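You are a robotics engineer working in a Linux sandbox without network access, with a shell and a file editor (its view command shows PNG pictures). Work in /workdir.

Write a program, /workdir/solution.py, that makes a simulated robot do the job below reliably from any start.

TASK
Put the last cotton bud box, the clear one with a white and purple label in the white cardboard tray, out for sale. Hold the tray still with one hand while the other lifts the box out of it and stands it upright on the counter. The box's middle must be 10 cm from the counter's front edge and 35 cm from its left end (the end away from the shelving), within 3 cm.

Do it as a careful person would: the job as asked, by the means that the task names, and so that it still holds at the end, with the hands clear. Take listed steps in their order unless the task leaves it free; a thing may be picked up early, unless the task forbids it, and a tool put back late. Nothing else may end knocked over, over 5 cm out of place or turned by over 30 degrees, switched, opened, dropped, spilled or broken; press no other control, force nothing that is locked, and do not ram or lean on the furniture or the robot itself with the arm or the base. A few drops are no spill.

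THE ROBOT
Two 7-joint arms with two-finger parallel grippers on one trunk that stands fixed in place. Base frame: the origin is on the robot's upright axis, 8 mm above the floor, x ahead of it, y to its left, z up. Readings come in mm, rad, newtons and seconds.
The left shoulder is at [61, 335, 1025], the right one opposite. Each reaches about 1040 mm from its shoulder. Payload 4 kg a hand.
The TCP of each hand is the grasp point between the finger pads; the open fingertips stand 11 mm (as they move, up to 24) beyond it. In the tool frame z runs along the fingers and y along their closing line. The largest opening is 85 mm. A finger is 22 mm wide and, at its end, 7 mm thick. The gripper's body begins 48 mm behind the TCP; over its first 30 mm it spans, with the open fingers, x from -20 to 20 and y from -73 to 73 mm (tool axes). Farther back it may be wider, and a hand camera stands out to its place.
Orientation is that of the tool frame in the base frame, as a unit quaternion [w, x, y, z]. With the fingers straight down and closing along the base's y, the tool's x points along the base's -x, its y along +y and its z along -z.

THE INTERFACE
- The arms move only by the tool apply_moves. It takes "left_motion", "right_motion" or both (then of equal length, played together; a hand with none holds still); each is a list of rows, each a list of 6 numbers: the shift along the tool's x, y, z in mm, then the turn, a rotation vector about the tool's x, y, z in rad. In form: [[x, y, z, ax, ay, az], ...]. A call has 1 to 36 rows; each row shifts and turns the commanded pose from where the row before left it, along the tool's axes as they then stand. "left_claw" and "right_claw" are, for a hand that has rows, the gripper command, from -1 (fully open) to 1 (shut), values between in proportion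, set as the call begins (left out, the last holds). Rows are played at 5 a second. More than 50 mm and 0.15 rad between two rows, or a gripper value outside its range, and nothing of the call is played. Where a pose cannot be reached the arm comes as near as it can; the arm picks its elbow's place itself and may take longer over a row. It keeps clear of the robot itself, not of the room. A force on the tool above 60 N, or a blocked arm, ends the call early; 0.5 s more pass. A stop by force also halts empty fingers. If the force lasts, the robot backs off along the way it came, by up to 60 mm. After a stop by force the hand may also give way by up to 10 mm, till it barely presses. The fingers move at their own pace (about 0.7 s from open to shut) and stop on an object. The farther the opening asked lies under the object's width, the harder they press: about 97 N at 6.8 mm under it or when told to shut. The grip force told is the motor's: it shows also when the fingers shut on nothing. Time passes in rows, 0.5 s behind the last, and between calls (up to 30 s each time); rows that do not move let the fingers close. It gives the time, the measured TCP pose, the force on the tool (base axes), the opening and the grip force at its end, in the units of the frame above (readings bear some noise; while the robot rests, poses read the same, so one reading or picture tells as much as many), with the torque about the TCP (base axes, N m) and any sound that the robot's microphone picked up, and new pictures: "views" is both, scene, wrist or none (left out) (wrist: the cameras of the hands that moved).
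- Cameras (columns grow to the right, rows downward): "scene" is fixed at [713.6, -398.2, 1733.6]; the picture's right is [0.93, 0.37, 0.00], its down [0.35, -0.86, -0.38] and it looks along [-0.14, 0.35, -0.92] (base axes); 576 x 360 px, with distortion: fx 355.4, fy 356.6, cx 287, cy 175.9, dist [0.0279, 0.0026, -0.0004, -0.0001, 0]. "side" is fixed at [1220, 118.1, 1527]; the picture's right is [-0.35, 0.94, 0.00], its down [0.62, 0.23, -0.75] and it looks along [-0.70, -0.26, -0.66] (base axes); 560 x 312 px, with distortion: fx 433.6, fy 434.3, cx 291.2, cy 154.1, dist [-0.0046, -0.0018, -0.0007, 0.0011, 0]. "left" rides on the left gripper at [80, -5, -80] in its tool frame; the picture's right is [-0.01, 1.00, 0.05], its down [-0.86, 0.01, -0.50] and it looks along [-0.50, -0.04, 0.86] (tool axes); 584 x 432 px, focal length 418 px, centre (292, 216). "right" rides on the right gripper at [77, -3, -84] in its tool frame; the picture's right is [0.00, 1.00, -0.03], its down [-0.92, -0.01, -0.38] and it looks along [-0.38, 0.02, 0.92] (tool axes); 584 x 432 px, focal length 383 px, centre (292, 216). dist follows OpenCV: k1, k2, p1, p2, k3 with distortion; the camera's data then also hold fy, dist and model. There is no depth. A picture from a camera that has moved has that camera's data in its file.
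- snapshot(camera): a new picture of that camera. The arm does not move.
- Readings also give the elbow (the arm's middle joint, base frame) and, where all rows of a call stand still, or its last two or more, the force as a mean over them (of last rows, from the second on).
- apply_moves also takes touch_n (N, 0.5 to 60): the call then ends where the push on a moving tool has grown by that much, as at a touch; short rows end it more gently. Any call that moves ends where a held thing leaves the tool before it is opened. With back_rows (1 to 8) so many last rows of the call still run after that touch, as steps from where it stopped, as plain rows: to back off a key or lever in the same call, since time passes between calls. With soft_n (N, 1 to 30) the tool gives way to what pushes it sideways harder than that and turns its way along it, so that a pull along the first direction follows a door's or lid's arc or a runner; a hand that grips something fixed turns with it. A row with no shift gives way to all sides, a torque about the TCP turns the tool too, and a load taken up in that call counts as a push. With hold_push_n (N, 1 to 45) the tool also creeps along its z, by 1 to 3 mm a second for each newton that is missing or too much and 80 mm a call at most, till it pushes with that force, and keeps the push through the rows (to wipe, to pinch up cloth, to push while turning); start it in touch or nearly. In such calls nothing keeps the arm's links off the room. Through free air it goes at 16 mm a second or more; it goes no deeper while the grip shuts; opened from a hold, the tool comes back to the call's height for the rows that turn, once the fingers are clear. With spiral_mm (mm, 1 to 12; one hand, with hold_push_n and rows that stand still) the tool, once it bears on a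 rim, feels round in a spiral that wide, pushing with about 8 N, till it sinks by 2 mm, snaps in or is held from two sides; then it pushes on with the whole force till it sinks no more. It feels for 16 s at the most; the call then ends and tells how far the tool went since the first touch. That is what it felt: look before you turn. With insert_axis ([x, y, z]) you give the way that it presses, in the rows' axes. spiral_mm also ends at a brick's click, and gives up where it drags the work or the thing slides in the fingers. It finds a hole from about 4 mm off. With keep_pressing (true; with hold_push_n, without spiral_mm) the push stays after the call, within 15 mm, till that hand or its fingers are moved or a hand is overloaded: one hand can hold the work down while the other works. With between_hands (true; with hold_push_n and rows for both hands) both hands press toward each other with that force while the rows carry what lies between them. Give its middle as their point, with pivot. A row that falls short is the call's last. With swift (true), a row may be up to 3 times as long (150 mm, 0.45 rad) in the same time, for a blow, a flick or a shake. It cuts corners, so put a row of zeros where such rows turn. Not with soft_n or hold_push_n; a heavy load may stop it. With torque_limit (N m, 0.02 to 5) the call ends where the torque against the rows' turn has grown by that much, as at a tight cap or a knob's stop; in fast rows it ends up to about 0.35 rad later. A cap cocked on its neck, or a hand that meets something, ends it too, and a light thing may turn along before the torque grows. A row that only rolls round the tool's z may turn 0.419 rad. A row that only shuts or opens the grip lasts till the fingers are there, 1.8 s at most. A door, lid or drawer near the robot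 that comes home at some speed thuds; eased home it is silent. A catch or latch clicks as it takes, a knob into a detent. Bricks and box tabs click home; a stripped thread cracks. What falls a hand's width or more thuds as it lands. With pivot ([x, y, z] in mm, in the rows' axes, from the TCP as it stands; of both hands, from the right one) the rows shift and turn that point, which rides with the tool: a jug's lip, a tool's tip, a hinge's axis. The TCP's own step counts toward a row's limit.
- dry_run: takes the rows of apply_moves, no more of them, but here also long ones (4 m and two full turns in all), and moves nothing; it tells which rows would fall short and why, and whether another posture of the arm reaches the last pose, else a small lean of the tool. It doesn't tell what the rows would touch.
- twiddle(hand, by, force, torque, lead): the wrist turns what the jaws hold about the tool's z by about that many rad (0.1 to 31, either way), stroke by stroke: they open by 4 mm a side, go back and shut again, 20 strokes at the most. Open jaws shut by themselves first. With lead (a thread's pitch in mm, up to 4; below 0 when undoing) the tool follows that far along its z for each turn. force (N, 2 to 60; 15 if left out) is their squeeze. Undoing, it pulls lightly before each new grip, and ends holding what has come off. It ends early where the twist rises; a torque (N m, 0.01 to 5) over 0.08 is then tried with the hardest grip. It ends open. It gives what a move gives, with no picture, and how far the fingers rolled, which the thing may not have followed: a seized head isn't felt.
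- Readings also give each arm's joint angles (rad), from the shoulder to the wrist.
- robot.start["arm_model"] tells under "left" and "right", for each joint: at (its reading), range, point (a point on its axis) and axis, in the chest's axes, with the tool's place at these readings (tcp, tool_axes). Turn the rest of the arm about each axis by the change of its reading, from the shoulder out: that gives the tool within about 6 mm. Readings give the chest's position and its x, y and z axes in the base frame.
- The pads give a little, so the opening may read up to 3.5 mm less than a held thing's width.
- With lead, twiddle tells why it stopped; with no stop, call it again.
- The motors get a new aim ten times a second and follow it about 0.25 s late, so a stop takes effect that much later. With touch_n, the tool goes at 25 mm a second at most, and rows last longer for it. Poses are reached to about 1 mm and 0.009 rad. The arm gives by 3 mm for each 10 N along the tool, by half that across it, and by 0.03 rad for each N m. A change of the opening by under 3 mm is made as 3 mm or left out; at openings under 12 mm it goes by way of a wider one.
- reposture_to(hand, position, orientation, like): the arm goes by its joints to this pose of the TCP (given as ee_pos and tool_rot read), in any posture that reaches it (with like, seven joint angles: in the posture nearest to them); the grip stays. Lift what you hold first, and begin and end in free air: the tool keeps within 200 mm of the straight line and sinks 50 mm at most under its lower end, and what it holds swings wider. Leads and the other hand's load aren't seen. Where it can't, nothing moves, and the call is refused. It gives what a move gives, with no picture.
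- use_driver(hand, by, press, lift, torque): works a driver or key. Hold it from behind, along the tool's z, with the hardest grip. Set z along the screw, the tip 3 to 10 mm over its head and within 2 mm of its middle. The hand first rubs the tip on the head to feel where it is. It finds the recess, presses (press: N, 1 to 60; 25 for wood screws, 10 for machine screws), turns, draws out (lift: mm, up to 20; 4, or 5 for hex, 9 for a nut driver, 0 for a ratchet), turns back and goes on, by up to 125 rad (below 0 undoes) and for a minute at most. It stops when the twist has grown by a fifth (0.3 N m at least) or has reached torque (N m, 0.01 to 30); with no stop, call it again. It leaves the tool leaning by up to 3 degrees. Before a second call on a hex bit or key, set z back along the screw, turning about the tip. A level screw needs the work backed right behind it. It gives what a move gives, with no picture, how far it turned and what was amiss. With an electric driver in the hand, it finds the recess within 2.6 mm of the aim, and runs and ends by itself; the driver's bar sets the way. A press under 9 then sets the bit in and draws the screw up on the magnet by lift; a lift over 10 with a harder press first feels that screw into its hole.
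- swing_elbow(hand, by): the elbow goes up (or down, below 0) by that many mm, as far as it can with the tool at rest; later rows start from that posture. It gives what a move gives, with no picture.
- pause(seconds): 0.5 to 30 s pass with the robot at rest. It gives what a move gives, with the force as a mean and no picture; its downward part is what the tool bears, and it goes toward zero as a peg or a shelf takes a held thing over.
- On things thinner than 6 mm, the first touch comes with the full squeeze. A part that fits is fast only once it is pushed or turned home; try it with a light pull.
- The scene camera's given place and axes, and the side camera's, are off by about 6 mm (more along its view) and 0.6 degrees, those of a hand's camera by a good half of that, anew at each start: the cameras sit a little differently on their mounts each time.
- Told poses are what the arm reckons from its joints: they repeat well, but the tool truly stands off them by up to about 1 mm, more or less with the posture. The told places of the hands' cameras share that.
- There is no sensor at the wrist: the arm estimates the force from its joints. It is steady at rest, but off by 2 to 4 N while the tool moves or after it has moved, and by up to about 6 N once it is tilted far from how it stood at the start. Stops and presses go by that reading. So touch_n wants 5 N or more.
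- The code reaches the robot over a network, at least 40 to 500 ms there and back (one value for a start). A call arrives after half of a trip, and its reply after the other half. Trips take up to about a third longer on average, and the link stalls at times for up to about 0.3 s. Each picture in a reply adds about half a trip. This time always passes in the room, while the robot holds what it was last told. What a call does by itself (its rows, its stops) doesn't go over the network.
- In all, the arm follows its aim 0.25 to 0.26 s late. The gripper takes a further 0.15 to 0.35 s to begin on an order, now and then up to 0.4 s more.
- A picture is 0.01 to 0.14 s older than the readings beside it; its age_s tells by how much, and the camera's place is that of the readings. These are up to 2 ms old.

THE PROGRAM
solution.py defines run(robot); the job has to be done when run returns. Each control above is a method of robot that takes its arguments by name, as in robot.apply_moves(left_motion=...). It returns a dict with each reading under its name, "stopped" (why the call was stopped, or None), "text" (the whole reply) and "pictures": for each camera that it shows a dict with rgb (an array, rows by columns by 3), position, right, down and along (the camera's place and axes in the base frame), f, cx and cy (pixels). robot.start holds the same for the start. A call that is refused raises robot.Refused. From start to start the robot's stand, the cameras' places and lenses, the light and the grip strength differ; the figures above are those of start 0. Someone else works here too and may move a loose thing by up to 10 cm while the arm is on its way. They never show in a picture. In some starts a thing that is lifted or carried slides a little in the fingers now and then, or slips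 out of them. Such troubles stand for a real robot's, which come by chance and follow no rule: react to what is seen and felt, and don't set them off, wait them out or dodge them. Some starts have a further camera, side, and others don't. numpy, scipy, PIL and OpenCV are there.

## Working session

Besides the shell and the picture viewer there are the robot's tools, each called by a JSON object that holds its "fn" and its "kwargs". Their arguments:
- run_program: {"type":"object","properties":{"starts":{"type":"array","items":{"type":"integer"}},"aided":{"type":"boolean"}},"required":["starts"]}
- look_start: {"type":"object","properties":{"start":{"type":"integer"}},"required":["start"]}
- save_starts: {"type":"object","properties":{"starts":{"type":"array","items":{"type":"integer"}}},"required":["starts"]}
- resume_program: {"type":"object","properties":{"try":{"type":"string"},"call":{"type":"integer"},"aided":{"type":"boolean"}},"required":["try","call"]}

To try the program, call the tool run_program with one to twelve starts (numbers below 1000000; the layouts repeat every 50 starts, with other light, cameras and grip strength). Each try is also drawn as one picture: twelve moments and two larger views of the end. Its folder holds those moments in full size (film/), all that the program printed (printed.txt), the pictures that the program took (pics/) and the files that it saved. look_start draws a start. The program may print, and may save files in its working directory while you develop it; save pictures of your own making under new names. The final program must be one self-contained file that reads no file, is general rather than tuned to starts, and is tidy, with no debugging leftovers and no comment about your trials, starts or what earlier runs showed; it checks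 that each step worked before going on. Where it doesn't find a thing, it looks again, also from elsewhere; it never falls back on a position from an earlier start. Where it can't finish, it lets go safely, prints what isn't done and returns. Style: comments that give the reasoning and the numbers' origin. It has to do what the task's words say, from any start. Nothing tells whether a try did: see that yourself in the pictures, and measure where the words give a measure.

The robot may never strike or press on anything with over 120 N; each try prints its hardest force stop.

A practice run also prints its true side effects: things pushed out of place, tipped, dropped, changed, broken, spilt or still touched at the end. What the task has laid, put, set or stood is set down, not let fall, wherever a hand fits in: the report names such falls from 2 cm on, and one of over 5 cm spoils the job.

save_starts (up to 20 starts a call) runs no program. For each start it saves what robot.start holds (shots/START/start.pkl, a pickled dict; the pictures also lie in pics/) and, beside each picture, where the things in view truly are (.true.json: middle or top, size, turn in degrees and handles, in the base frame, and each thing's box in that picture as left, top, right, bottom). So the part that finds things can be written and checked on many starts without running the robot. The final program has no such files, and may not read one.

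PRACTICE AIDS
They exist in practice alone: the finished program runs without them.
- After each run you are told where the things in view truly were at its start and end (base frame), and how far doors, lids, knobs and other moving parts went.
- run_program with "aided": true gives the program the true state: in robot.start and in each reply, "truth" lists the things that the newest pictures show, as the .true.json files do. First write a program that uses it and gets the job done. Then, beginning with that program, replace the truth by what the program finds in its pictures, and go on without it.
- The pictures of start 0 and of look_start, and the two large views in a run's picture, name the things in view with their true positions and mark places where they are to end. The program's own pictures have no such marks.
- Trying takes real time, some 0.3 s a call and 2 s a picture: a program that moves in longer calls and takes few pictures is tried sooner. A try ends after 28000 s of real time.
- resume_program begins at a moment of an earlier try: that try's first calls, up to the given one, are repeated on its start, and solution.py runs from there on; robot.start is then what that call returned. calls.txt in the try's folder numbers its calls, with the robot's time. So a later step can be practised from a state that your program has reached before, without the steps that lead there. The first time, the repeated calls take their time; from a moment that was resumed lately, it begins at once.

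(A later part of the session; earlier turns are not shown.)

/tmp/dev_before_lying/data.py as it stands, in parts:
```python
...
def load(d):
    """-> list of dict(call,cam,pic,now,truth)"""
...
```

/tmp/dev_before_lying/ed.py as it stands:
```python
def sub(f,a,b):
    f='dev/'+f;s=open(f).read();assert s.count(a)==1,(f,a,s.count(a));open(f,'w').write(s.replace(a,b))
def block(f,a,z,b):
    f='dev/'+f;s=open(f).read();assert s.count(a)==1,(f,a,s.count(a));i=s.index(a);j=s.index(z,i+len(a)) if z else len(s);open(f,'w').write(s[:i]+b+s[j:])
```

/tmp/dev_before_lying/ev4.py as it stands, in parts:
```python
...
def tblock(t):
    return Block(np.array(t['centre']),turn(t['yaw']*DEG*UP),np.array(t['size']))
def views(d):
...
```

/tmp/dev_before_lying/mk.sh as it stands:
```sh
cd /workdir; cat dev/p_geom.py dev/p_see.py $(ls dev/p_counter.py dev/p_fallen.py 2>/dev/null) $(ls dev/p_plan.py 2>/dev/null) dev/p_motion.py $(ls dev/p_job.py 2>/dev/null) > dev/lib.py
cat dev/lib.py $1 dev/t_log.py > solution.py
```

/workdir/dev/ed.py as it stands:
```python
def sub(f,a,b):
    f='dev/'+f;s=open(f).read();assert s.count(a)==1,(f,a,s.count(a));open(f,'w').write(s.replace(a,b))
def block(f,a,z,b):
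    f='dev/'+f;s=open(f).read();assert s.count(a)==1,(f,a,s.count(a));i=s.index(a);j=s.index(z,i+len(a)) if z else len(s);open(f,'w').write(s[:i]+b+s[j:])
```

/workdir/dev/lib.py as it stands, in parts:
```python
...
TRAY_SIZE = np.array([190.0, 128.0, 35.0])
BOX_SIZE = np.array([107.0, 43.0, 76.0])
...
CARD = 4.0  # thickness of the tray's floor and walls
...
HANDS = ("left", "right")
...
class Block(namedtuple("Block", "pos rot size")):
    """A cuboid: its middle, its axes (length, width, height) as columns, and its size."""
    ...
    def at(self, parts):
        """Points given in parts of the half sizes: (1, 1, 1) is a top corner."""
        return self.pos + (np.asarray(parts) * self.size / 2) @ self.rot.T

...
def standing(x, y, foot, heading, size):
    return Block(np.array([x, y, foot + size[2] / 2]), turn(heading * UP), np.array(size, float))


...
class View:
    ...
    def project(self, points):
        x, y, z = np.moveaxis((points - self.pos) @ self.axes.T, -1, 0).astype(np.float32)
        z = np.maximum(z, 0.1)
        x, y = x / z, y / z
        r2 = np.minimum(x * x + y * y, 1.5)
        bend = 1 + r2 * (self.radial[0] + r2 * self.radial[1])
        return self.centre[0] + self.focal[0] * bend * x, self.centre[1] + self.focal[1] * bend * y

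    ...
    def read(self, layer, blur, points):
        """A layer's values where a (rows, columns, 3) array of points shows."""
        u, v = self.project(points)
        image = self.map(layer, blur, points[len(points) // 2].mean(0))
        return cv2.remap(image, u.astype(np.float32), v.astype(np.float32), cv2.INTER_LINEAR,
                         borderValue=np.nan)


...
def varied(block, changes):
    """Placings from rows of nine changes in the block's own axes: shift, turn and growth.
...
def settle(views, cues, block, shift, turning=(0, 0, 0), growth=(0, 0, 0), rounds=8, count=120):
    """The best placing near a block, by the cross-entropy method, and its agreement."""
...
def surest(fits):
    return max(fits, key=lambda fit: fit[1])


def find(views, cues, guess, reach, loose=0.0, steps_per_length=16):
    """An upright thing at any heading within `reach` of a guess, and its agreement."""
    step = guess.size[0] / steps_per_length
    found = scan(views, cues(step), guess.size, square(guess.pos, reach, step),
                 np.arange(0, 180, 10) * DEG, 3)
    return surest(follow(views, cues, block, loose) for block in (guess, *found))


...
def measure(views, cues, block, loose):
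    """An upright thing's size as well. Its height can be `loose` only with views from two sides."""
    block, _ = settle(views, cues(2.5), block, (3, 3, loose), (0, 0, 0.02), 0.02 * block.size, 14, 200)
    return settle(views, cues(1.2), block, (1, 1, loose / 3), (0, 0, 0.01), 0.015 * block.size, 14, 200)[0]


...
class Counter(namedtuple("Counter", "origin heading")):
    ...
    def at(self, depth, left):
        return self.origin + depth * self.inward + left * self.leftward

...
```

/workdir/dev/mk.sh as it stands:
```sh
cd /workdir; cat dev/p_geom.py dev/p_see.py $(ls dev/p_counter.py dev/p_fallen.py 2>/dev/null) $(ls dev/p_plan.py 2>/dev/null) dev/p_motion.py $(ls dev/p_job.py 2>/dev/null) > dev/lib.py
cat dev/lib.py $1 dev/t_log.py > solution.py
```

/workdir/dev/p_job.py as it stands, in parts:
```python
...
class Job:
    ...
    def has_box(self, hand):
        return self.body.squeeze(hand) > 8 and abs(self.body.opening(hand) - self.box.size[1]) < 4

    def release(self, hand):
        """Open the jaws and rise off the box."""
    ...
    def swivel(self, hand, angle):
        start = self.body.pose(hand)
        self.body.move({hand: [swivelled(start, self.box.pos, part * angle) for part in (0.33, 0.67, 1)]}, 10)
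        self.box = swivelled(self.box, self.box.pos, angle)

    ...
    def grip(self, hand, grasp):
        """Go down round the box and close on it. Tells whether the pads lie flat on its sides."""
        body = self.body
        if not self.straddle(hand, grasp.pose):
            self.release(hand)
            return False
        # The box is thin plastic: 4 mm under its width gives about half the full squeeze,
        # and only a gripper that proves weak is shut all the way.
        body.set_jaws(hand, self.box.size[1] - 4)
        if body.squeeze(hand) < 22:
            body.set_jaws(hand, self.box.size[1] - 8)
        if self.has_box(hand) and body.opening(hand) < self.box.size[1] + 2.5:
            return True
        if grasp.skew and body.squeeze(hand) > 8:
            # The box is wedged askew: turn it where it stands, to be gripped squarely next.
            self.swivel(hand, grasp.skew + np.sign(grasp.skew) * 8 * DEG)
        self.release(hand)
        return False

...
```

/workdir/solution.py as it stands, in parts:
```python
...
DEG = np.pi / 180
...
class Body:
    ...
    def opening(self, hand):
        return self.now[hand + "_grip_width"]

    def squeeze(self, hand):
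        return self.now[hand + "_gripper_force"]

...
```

```bash
cd /workdir && ls dev; for r in 013_start20 015_start20 013_start16; do grep -n "> things\|> corner\|> felt\|> offset" runs/$r/log.txt; done; python3 - <<'E'
import json
for l in (20,16):
    d=json.load(open(f'/workdir/shots/{l}/pics/000_scene.true.json'))
    for t in (d if isinstance(d,list) else d.get('things',d)):
        if 'cotton' in t['name'] or 'tray' in t['name']: print(l,t)
E
cat dev/ev4.py; cat dev/show.py
```

```text
data.py
ed.py
ev1.py
ev10.py
ev11.py
ev12.py
ev13.py
ev14.py
ev15.py
ev16.py
ev17.py
ev2.py
ev3.py
ev4.py
ev5.py
ev6.py
ev7.py
ev8.py
ev9.py
lg.sh
lib.py
log.py
mk.sh
p_counter.py
p_geom.py
p_job.py
p_motion.py
p_plan.py
p_see.py
reach.py
rep.py
scenes0.png
scenes1.png
scenes2.png
sheet.png
sheet.py
show.py
summ.py
t_aided.py
t_log.py
x_drop.py
x_tip.py
17:   > offset [ 6.6  1.7 -3. ] 42.8
18:   > offset [ 3.2 -3.3 -4.1] 43.6
19:   > things [ 748.  -199.3  845.4] [188.6 128.   34.5] [ 751.5 -198.2  864.2] [108.9  40.9  75.9] [69.1 60.1 55.2 40.  62.5 45.5]
25:   > felt 820.7 828.1
27:   > corner [684.8 477.6 820.7] tray [ 749.8 -199.2  837.9] [194.4 131.2  34.5] box [ 752.5 -199.2  859.7] [112.7  42.5  70. ]
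17:   > offset [ 6.4  2.1 -2.5] 42.3
18:   > offset [ 3.4 -3.7 -3.9] 42.4
19:   > things [ 749.9 -197.6  837.1] [195.  131.1  34.9] [ 751.9 -197.6  863.5] [110.1  41.   75.9] [68.3 59.6 52.7 43.1 62.7 46.7]
25:   > felt 820.8 819.6
27:   > corner [685.  478.1 820.8] tray [ 749.9 -198.6  838.2] [194.  130.9  34.9] box [ 751.6 -198.2  863.7] [109.1  41.2  77.8]
17:   > offset [ 1.7 -0.   1.9] 33.2
18:   > offset [ 2.4  3.6 -6. ] 36.1
19:   > things [ 778.  -133.6  824.4] [185.7 126.6  34.9] [ 778.3 -133.5  854.3] [104.4  42.7  75.9] [70.5 63.9 38.  49.8 59.7 46.9]
25:   > felt 804.2 806.9
27:   > corner [686.6 532.1 804.2] tray [ 779.7 -132.9  821.6] [188.4 127.7  34.9] box [ 778.6 -133.5  848.8] [104.9  43.4  81.3]
20 {'name': 'display tray', 'centre': [752.0, -197.0, 840.0], 'size': [131.0, 194.0, 36.0], 'yaw': -16.0, 'tilt': 0, 'foot_top_z': [822.0, 858.0], 'box': [161, 143, 234, 236]}
20 {'name': 'cotton bud box', 'centre': [752.0, -197.0, 865.0], 'size': [109.0, 44.0, 78.0], 'yaw': -106.0, 'tilt': 0, 'foot_top_z': [826.0, 904.0], 'box': [177, 159, 212, 215]}
16 {'name': 'display tray', 'centre': [781.0, -135.0, 822.0], 'size': [128.0, 189.0, 35.0], 'yaw': -10.0, 'tilt': 0, 'foot_top_z': [804.0, 839.0], 'box': [151, 161, 240, 260]}
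16 {'name': 'cotton bud box', 'centre': [781.0, -135.0, 846.0], 'size': [107.0, 43.0, 76.0], 'yaw': -100.0, 'tilt': 0, 'foot_top_z': [808.0, 884.0], 'box': [170, 180, 215, 235]}
import sys,glob,time;sys.path.insert(0,'dev')
from data import load
import lib;from lib import *
np.set_printoptions(precision=1,suppress=True,linewidth=200)
class R: pass
def tblock(t):
    return Block(np.array(t['centre']),turn(t['yaw']*DEG*UP),np.array(t['size']))
def views(d):
    o,r=load(d);rb=R();rb.start=r[0][2];B=Body(rb)
    import re
    offs=re.findall(r'offset \[(.*?)\]',open(d+'/log.txt').read());offs=dict(zip(HANDS,[np.array(x.split(),float) for x in offs[-2:]]))
    for s in o:
        B.now=s['now'];h=s['cam']
        s['view']=View(s['pic'],np.vstack([B.balls(k) for k in HANDS]),B.pose(h).rot@offs[h] if h in offs else 0.)
        s['held']=h in HANDS and 38<B.opening(h)<48
    return o
if __name__=='__main__':
  for d in sys.argv[1:]:
    for s in views(d):
        if s['held']:
            t=tblock(s['truth']['cotton bud box'])
            for up in (0,19):
                t0=time.time();b,sc=follow_held([s['view']],t._replace(pos=t.pos+up*UP))
                print(d,s['call'],up,b.pos-t.pos,round(b.lean/DEG,1),s['truth']['cotton bud box']['tilt'],round(sc,2),round(time.time()-t0,2))
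import sys;sys.path.insert(0,'dev')
from data import load
import cv2,numpy as np
ims=[]
for a in sys.argv[1:]:
    d,cs=a.split(':');o,_=load('runs/'+d)
    for c in cs.split(','):
        for s in o:
            if s['call']==int(c):
                im=s['pic']['rgb'][...,::-1];k=np.zeros((432,584,3),np.uint8);h,w=min(432,im.shape[0]),min(584,im.shape[1]);k[:h,:w]=im[:h,:w];cv2.putText(k,f"{d} {c} {s['cam']}",(5,20),0,.6,(0,255,255),2);ims.append(k)
k=3 if len(ims)>4 or len(ims)==3 else 2
ims+=[ims[0]*0]*(-len(ims)%k)
cv2.imwrite('dev/sheet.png',np.vstack([np.hstack(ims[j:j+k]) for j in range(0,len(ims),k)]))
```

```bash
cd /workdir && sed -n 1,32p runs/015_start20/log.txt | cut -c1-160; cat dev/data.py; cat > dev/ev18.py <<'E'
import sys;sys.path.insert(0,'dev')
from ev4 import *
d=sys.argv[1]
o=[s for s in views(d) if s['cam'] in HANDS and s['call']>0][:5]
ims=[]
for s in o[1:4]:
    t=tblock(s['truth']['cotton bud box'])
    v=s['view'];u,w=v.project(t.at([(1,1,1),(1,-1,1),(-1,-1,1),(-1,1,1)]))
    im=s['pic']['rgb'][...,::-1].copy()
    cu,cw=int(u.mean()),int(w.mean())
    x0,y0=max(cu-100,0),max(cw-100,0)
    im=cv2.resize(im[y0:y0+200,x0:x0+200],(600,600),interpolation=cv2.INTER_CUBIC)
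    for a,b in zip(u,w): cv2.circle(im,(int((a-x0+.5)*3),int((b-y0+.5)*3)),3,(0,0,255),-1)
    ims.append(im)
cv2.imwrite('dev/sheet.png',np.hstack(ims))
E
python3 dev/ev18.py runs/015_start20
```

```text
0 t=0.0 start  ## tray ([752.0, -197.0, 840.0], -16.0, 0) ##  box ([752.0, -197.0, 865.0], -106.0, 0)
1 t=8.6 reposture_to hand=left position=[540.0, 330.0, 1055.0] orientation=[0.0, 0.9702957262759965, 0.0, 0.24192189559966773] like=[-0.2, 0.6, -0.5, 1.5, 0.0, 
2 t=17.9 reposture_to hand=right position=[540.0, -330.0, 1055.0] orientation=[0.0, 0.9702957262759965, 0.0, 0.24192189559966773] like=[-0.2, 0.6, -0.5, 1.5, 0.
3 t=19.8 apply_moves left_motion=5 | l [662.6, 407.5, 1038.1] F[-0.4, 0.5, 0.0] w85.2 g0.0
4 t=None snapshot camera=left
   > end 478.5 480.5 478.5 74.5
5 t=None snapshot camera=scene
6 t=None snapshot camera=side
   > spot [ 749.7 -194.8  856.1] [57.3 22.   5.5 37.9 18.5 23.2]
7 t=23.6 apply_moves right_motion=6 | r [687.3, -182.3, 1032.0] F[-1.2, 1.2, 1.4] w85.2 g0.1
8 t=None snapshot camera=right
   > first tray [ 748.8 -202.   839.4] 68.4
9 t=26.3 apply_moves right_motion=6 | r [651.5, -268.0, 989.5] F[0.4, 1.5, 0.7] w85.2 g0.1
10 t=30.6 apply_moves left_motion=14 | l [660.4, -74.9, 971.2] F[1.5, -0.7, 1.6] w85.2 g0.2
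11 t=None snapshot camera=left
12 t=None snapshot camera=right
   > offset [ 6.4  2.1 -2.5] 42.3
   > offset [ 3.4 -3.7 -3.9] 42.4
   > things [ 749.9 -197.6  837.1] [195.  131.1  34.9] [ 751.9 -197.6  863.5] [110.1  41.   75.9] [68.3 59.6 52.7 43.1 62.7 46.7]
   > end 477.4 479.4 479.4 75.0
13 t=35.1 apply_moves left_motion=7 | l [759.3, 121.4, 935.8] F[1.8, -0.7, 1.0] w85.2 g0.0
14 t=36.8 apply_moves left_motion=4 | l [758.7, 121.4, 856.3] F[0.1, 2.2, 0.8] w85.2 g0.1
15 t=40.4 apply_moves left_motion=18 touch_n=7 | l [759.4, 122.3, 836.1] F[0.7, 1.8, 2.7] w85.2 g0.7 !! stopped in row 14 (left hand): the force on the tool cha
16 t=42.7 apply_moves left_motion=4 | l [758.6, 120.2, 964.8] F[-1.3, 1.5, 1.4] w85.2 g0.0
   > felt 820.8 819.6
   > end 475.4 477.4 479.4 74.8
   > corner [685.  478.1 820.8] tray [ 749.9 -198.6  838.2] [194.  130.9  34.9] box [ 751.6 -198.2  863.7] [109.1  41.2  77.8]
17 t=None snapshot camera=scene
   > plan right 73.9 0.0 0.0
18 t=57.5 swing_elbow hand=left by=-165.73 | l [758.5, 119.7, 964.4] F[1.9, -0.8, 2.3] w85.2 g0.0
19 t=59.5 apply_moves left_motion=2 left_claw=0.34 | l [758.4, 119.6, 964.8] F[2.0, -0.8, 2.0] w28.0 g0.0
20 t=62.4 apply_moves left_motion=7 | l [755.3, -99.4, 925.2] F[0.9, 0.1, 1.0] w28.0 g0.1
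import pickle,numpy as np,cv2
def load(d):
    """-> list of dict(call,cam,pic,now,truth)"""
    r=pickle.load(open(d+'/rec.pkl','rb'));out=[];TH={};now=None
    for i,(n,k,q) in enumerate(r):
        if isinstance(q,str): continue
        if 'left_ee_pos' in q: now=q
        for t in q.get('truth') or []: TH[t['name']]=t
        for c,p in q['pictures'].items():
            out.append(dict(call=i,cam=c,pic={**p,'rgb':cv2.imdecode(p['rgb'],1)},now=now,truth=dict(TH)))
    return out,r
```

View /workdir/dev/sheet.png

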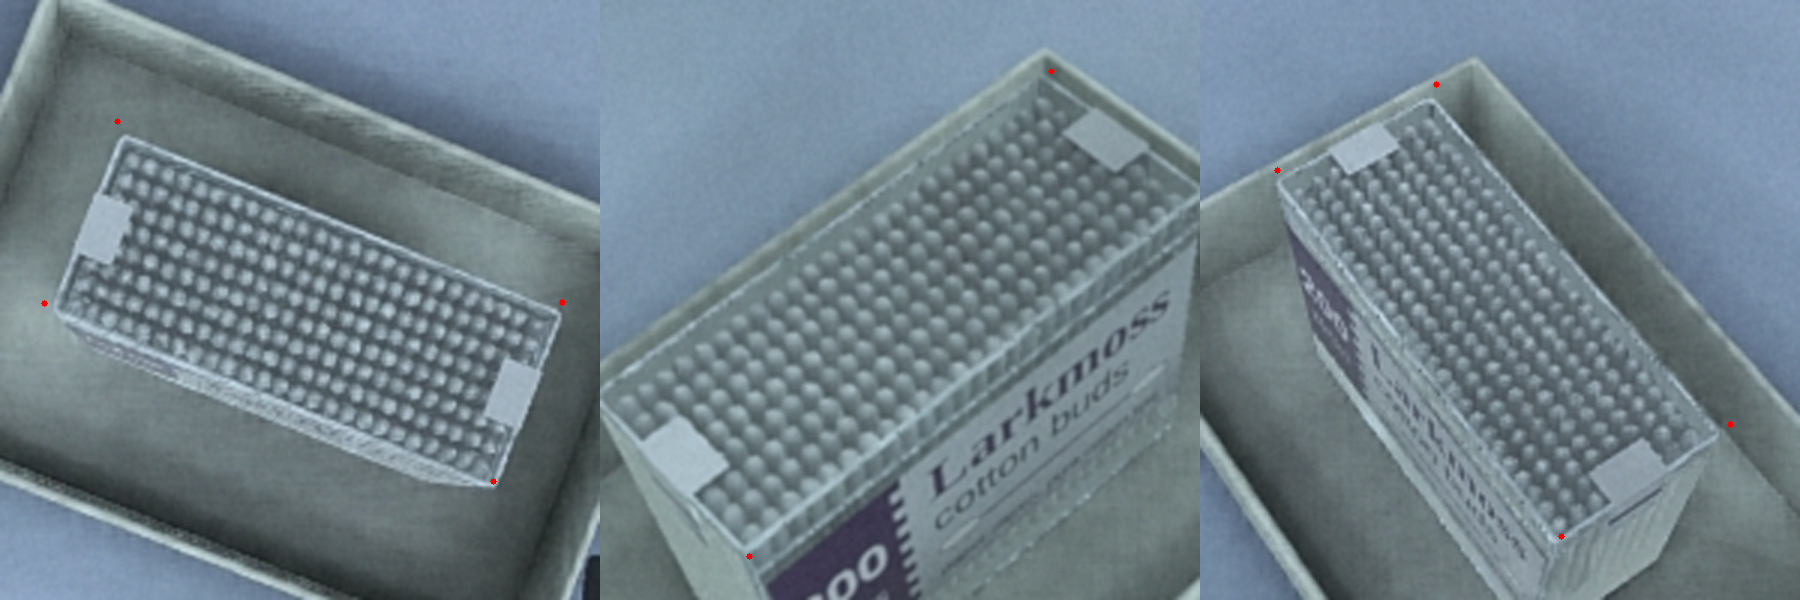

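```bash
cd /workdir && cat > dev/ev19.py <<'E'
import sys;sys.path.insert(0,'dev')
from ev4 import *
import pickle,os,re
def survey(d):
    L=open(d+'/log.txt').read().split('\n')
    i=[k for k,l in enumerate(L) if '> things' in l]
    if not i: return None
    i=i[-1]
    calls=[int(l.split()[0]) for l in L[:i] if re.match(r'\d+ t=None snapshot camera=(left|right)',l)][-3:]
    o=[s for s in views(d) if s['call'] in calls]
    if 'cotton bud box' not in o[-1]['truth']: return None
    return [s['view'] for s in o],o[-1]['truth']
if __name__=='__main__':
    S={}
    for d in sorted(glob.glob('runs/0*')):
        if int(d[5:8])<8: continue
        try: s=survey(d)
        except Exception as e: print(d,e);continue
        if s: S[d[5:]]=s
    pickle.dump(S,open('/tmp/surveys.pkl','wb'));print(len(S))
E
python3 dev/ev19.py; ls -la /tmp/surveys.pkl
```

```text
31
-rw-r--r-- 1 agent agent 563242834 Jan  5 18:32 /tmp/surveys.pkl
```

```bash
cd /workdir && cat > dev/ev20.py <<'E'
import sys;sys.path.insert(0,'dev')
from ev4 import *
import pickle
S=pickle.load(open('/tmp/surveys.pkl','rb'))
def m0(views,cues,block,loose): return measure(views,cues,block,loose)
def m1(views,cues,block,loose):
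    fits=[]
    for scale in (0.96,1,1.04):
        b=Block(*(f[0] for f in varied(block,np.r_[np.zeros(6),(scale-1)*block.size*(1,1,0)][None])))
        b,r=settle(views,cues(2.5),b,(3,3,loose),(0,0,0.02),0.01*b.size,10,160)
        fits.append(settle(views,cues(1.2),b,(1,1,loose/3),(0,0,0.01),0.015*b.size,14,200))
    return surest(fits)[0]
E={}
for k,(V,T) in S.items():
    tt=tblock(T['display tray']);tb=tblock(T['cotton bud box'])
    g=standing(*tt.pos[:2],tt.foot+4,tt.heading+np.pi/2,TRAY_SIZE)
    out=k
    for m in (m0,m1):
        t0=time.time()
        tray=m(V,tray_cues,g,6)
        guess=standing(*tray.pos[:2],tray.foot+CARD,tray.heading,BOX_SIZE)
        box=m(V,lid_cues,find(V,lid_cues,guess,130,4)[0],6)
        e=np.r_[tray.size-tt.size[[1,0,2]],tray.top-tt.top,box.size[:2]-tb.size[:2],box.top-tb.top,box.top-tray.foot-CARD-tb.size[2]]
        E.setdefault(m.__name__,[]).append(e);out+=f' {e} {time.time()-t0:.1f}s'
    print(out,tb.size)
for k,e in E.items(): e=np.array(e);print(k,e.mean(0),e.std(0),abs(e).max(0))
E
python3 dev/ev20.py
```

```text
011_start0 [ 3.3  2.1 -0.1 -4.4  1.2  1.7 -2.3  2.6] 1.4s [ 3.3  2.1 -0.1 -4.5  1.3  1.8 -2.4  2.4] 2.1s [107.  43.  76.]
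011_start1 [-1.4 -2.2  1.   2.1  0.7  1.1  0.6 -1. ] 1.2s [-1.4 -2.2  1.   2.1  0.7  1.1  0.6 -1. ] 2.0s [105.  42.  75.]
011_start12 [ 1.1  1.6 -0.2 -2.1  1.4  1.1 -1.1  1.2] 1.3s [ 1.2  1.6 -0.3 -2.1  1.4  1.3 -1.2  1.1] 2.0s [107.  43.  76.]
011_start18 [ 0.2 -0.3 -0.1  0.3  0.2 -0.1 -0.2 -0.1] 1.3s [ 0.2 -0.3  0.   0.3  0.2 -0.  -0.2  0.1] 1.9s [107.  43.  76.]
011_start22 [ 1.   0.8 -0.3 -0.7  0.5  0.9  0.4  1.3] 1.1s [ 1.1  0.8 -0.3 -0.7  0.5  1.   0.4  1.3] 1.8s [107.  43.  76.]
011_start23 [ 2.4  1.8 -0.1 -2.9  1.8  0.7 -1.9  1.3] 1.2s [ 2.6  1.8 -0.  -3.   1.8  0.5 -1.9  1.5] 1.9s [107.  43.  76.]
011_start25 [ 0.4  0.5  1.  -0.8  0.8  0.9 -0.   1.3] 1.2s [ 0.5  0.5  0.9 -0.9  0.8  0.9 -0.   1.2] 1.9s [105.  42.  75.]
011_start7 [ 0.1  0.3  0.9 -1.3  1.1  1.  -1.7  0. ] 1.3s [ 0.1  0.3  0.9 -1.3  1.2  1.1 -1.7 -0.1] 2.1s [105.  42.  75.]
012_start12 [ 1.2  1.8 -0.2 -2.1  1.4  1.  -1.6  0.9] 1.2s [ 1.3  1.9 -0.7 -2.2  1.5  1.2 -1.6  0.5] 2.0s [107.  43.  76.]
012_start18 [ 0.9 -0.  -0.1 -0.5  0.2 -0.2  0.1  1.1] 1.2s [ 0.8 -0.1 -0.  -0.5  0.3 -0.2  0.   1. ] 1.9s [107.  43.  76.]
012_start22 [ 1.2  0.9 -0.3 -1.4  1.2  0.7  0.6  2.2] 1.3s [ 1.3  0.9 -0.4 -1.4  1.3  0.9  0.5  2. ] 1.9s [107.  43.  76.]
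012_start23 [ 1.8  1.4 -0.1 -1.9  1.3  0.8 -1.1  1.2] 1.2s [ 2.1  1.5  0.1 -2.   1.3  0.9 -1.1  1.5] 1.9s [107.  43.  76.]
012_start25 [ 0.2 -0.   0.8  0.2  0.9  0.8  1.1  1.2] 1.2s [0.3 0.  1.  0.2 0.9 0.9 1.1 1.4] 2.1s [105.  42.  75.]
012_start7 [ 0.4  0.6  0.9 -1.6  1.4  1.2 -2.   0. ] 1.3s [ 0.4  0.6  0.9 -1.6  1.5  1.2 -2.   0.1] 1.9s [105.  42.  75.]
013_start14 [ 0.9  1.   0.1 -0.8  1.   1.6 -0.2  1.1] 1.3s [ 1.   1.1  0.1 -0.9  1.   1.8 -0.3  1.1] 1.9s [107.  43.  76.]
013_start15 [-1.4 -0.1 -0.6 -0.6 -0.2  0.7  0.3 -0.1] 1.2s [-1.4 -0.1 -0.4 -0.7 -0.2  0.7  0.3  0.1] 1.8s [107.  43.  76.]
013_start16 [-3.2 -1.5 -0.1  2.4 -2.6 -0.3  8.1  5.1] 1.2s [-3.2 -1.4 -0.1  2.3  1.2  0.9 -0.1 -3. ] 1.8s [107.  43.  76.]
013_start2 [ 0.6  1.4 -1.3 -2.7  0.8  0.2 -0.6  1.3] 1.1s [ 0.7  1.5 -1.1 -2.8  0.9  0.4 -0.8  1.4] 1.8s [109.  44.  77.]
013_start20 [ 1.6  0.6 -1.1 -4.  -0.2 -3.1 -1.9  1.1] 1.2s [-5.4 -3.  -1.   4.7  1.1  0.7 -2.5 -8.2] 1.9s [109.  44.  78.]
013_start26 [-0.1  0.6  0.8 -1.   0.3  0.8  0.   1.8] 1.2s [ 0.4  0.7  0.6 -1.3  0.3  0.8 -0.   1.9] 1.8s [105.  42.  74.]
013_start35 [-1.2  0.4 -1.1  1.  -0.2  0.3  2.4  0.7] 1.2s [-1.1  0.4 -1.2  0.9 -0.2  0.5  2.3  0.7] 1.9s [109.  44.  77.]
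013_start5 [-2.5 -2.3  0.7  5.1 -0.3  0.7  4.7 -0.2] 1.2s [-2.6 -2.3  0.7  5.1 -0.4  0.8  4.7 -0.2] 2.0s [105.  42.  75.]
014_start15 [-1.2 -0.  -0.6 -0.8 -0.1  0.8  0.4  0.1] 1.2s [-1.2 -0.  -0.3 -0.8 -0.1  0.8  0.4  0.4] 1.9s [107.  43.  76.]
014_start18 [ 0.1 -0.   0.  -0.2  1.2  0.2 -1.5 -0.8] 1.2s [ 0.  -0.  -0.  -0.2  1.2  0.3 -1.6 -0.9] 1.9s [107.  43.  76.]
014_start22 [ 1.5  0.9 -0.3 -1.2  1.1  0.9  0.4  1.8] 1.2s [ 1.5  0.9 -0.2 -1.2  1.1  1.2  0.3  1.8] 1.9s [107.  43.  76.]
014_start8 [ 0.3 -0.2  0.  -0.9  0.4  1.1 -0.   0.4] 1.2s [ 0.4 -0.1 -0.5 -1.   0.5  1.2 -0.1 -0.1] 1.8s [107.  43.  76.]
015_start12 [ 1.   1.5 -0.1 -2.2  1.5  1.2 -1.5  1.1] 1.2s [ 1.   1.5 -0.4 -2.1  1.5  1.4 -1.5  0.8] 2.0s [107.  43.  76.]
015_start18 [ 0.7  0.   0.  -0.4  0.1 -0.1 -0.2  0.8] 1.3s [ 0.7  0.  -0.1 -0.4  0.1 -0.1 -0.2  0.6] 1.9s [107.  43.  76.]
015_start20 [ 1.   0.  -1.3 -3.4  1.1 -3.  -2.5 -0.4] 1.2s [ 0.9 -0.  -0.9 -3.4  1.3  0.9 -2.7 -0.2] 2.0s [109.  44.  78.]
015_start32 [ 0.5  0.6  0.7 -2.3  0.3  1.1  1.   3.4] 1.3s [ 0.6  0.8  1.  -2.5  2.4  1.8 -2.9  0.1] 2.0s [105.  42.  75.]
015_start34 [ 0.   0.7  1.   0.6 -0.2  0.7  1.2  1.6] 1.2s [-0.   0.7  0.8  0.6 -0.1  0.8  1.2  1.4] 1.9s [105.  42.  74.]
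m0 [ 0.4  0.4  0.  -0.9  0.6  0.5  0.   1. ] [1.3 1.  0.7 1.9 0.8 1.  2.1 1.2] [3.3 2.3 1.3 5.1 2.6 3.1 8.1 5.1]
m1 [ 0.2  0.3  0.  -0.7  0.8  0.9 -0.4  0.3] [1.7 1.2 0.7 2.1 0.7 0.5 1.6 1.9] [5.4 3.  1.2 5.1 2.4 1.8 4.7 8.2]
```

```bash
cd /workdir && python3 - <<'E'
import sys;sys.path.insert(0,'dev')
from ed import *
block('p_see.py','def measure(views','def follow_held','''def measure(views, cues, guess, loose):
    """An upright thing's size as well. Its height can be `loose` only with views from two sides."""
    fits = []
    # Rows of buds can pass for the lid's outline, so the search sets out from three sizes.
    for scale in (0.96, 1.0, 1.04):
        block = guess._replace(size=guess.size * (scale, scale, 1))
        block, rough = settle(views, cues(2.5), block, (3, 3, loose), (0, 0, 0.02),
                              0.015 * block.size, 10, 160)
        block, fine = settle(views, cues(1.2), block, (1, 1, loose / 3), (0, 0, 0.01),
                             0.015 * block.size, 14, 200)
        fits.append((block, rough + fine))
    return surest(fits)[0]


''')
E
sh dev/mk.sh; sed -i 's/for m in (m0,m1)/for m in (m0,)/' dev/ev20.py; python3 dev/ev20.py | grep "start20\|start16\|start32\|^m0"
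```

```text
013_start16 [-3.2 -1.5 -0.   2.3  1.1  0.9  0.  -2.8] 1.8s [107.  43.  76.]
013_start20 [ 1.6  0.6 -0.9 -4.1  1.   0.6 -2.4  0.7] 1.9s [109.  44.  78.]
015_start20 [ 0.9 -0.  -1.3 -3.3  1.3  0.9 -2.6 -0.6] 1.8s [109.  44.  78.]
015_start32 [ 0.5  0.7  0.7 -2.3  2.3  1.7 -2.9 -0.4] 1.8s [105.  42.  75.]
m0 [ 0.4  0.4 -0.  -0.9  0.8  0.8 -0.4  0.6] [1.3 1.  0.6 1.9 0.6 0.5 1.5 1. ] [3.2 2.3 1.3 5.  2.3 1.7 4.7 2.8]
```

```bash
cd /workdir && python3 - <<'E'
import sys;sys.path.insert(0,'dev')
from ed import *
sub('p_job.py','''        return self.body.squeeze(hand) > 8 and abs(self.body.opening(hand) - self.box.size[1]) < 4
''','''        return self.body.squeeze(hand) > 8 and abs(self.body.opening(hand) - self.box.size[1]) < 6
''')
sub('p_job.py','''        # and only a gripper that proves weak is shut all the way.
''','''        # and only a gripper that proves weak is asked for all of it.
''')
sub('p_job.py','''        if self.has_box(hand) and body.opening(hand) < self.box.size[1] + 2.5:
            return True
        if grasp.skew and body.squeeze(hand) > 8:
            # The box is wedged askew: turn it where it stands, to be gripped squarely next.
            self.swivel(hand, grasp.skew + np.sign(grasp.skew) * 8 * DEG)
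        self.release(hand)
''','''        if abs(grasp.skew) > 5 * DEG and body.opening(hand) > self.box.size[1] + 2.5:
            # The box is wedged askew: turn it where it stands, to be gripped squarely next.
            self.swivel(hand, grasp.skew + np.sign(grasp.skew) * 8 * DEG)
        elif self.has_box(hand):
            return True
        self.release(hand)
''')
E
sh dev/mk.sh; python3 -c "import ast;ast.parse(open('solution.py').read())"; du -sh runs; df -h /workdir | tail -1
```

```text
1.4G	runs
/dev/vda        252G  3.4G   78G   5% /
```

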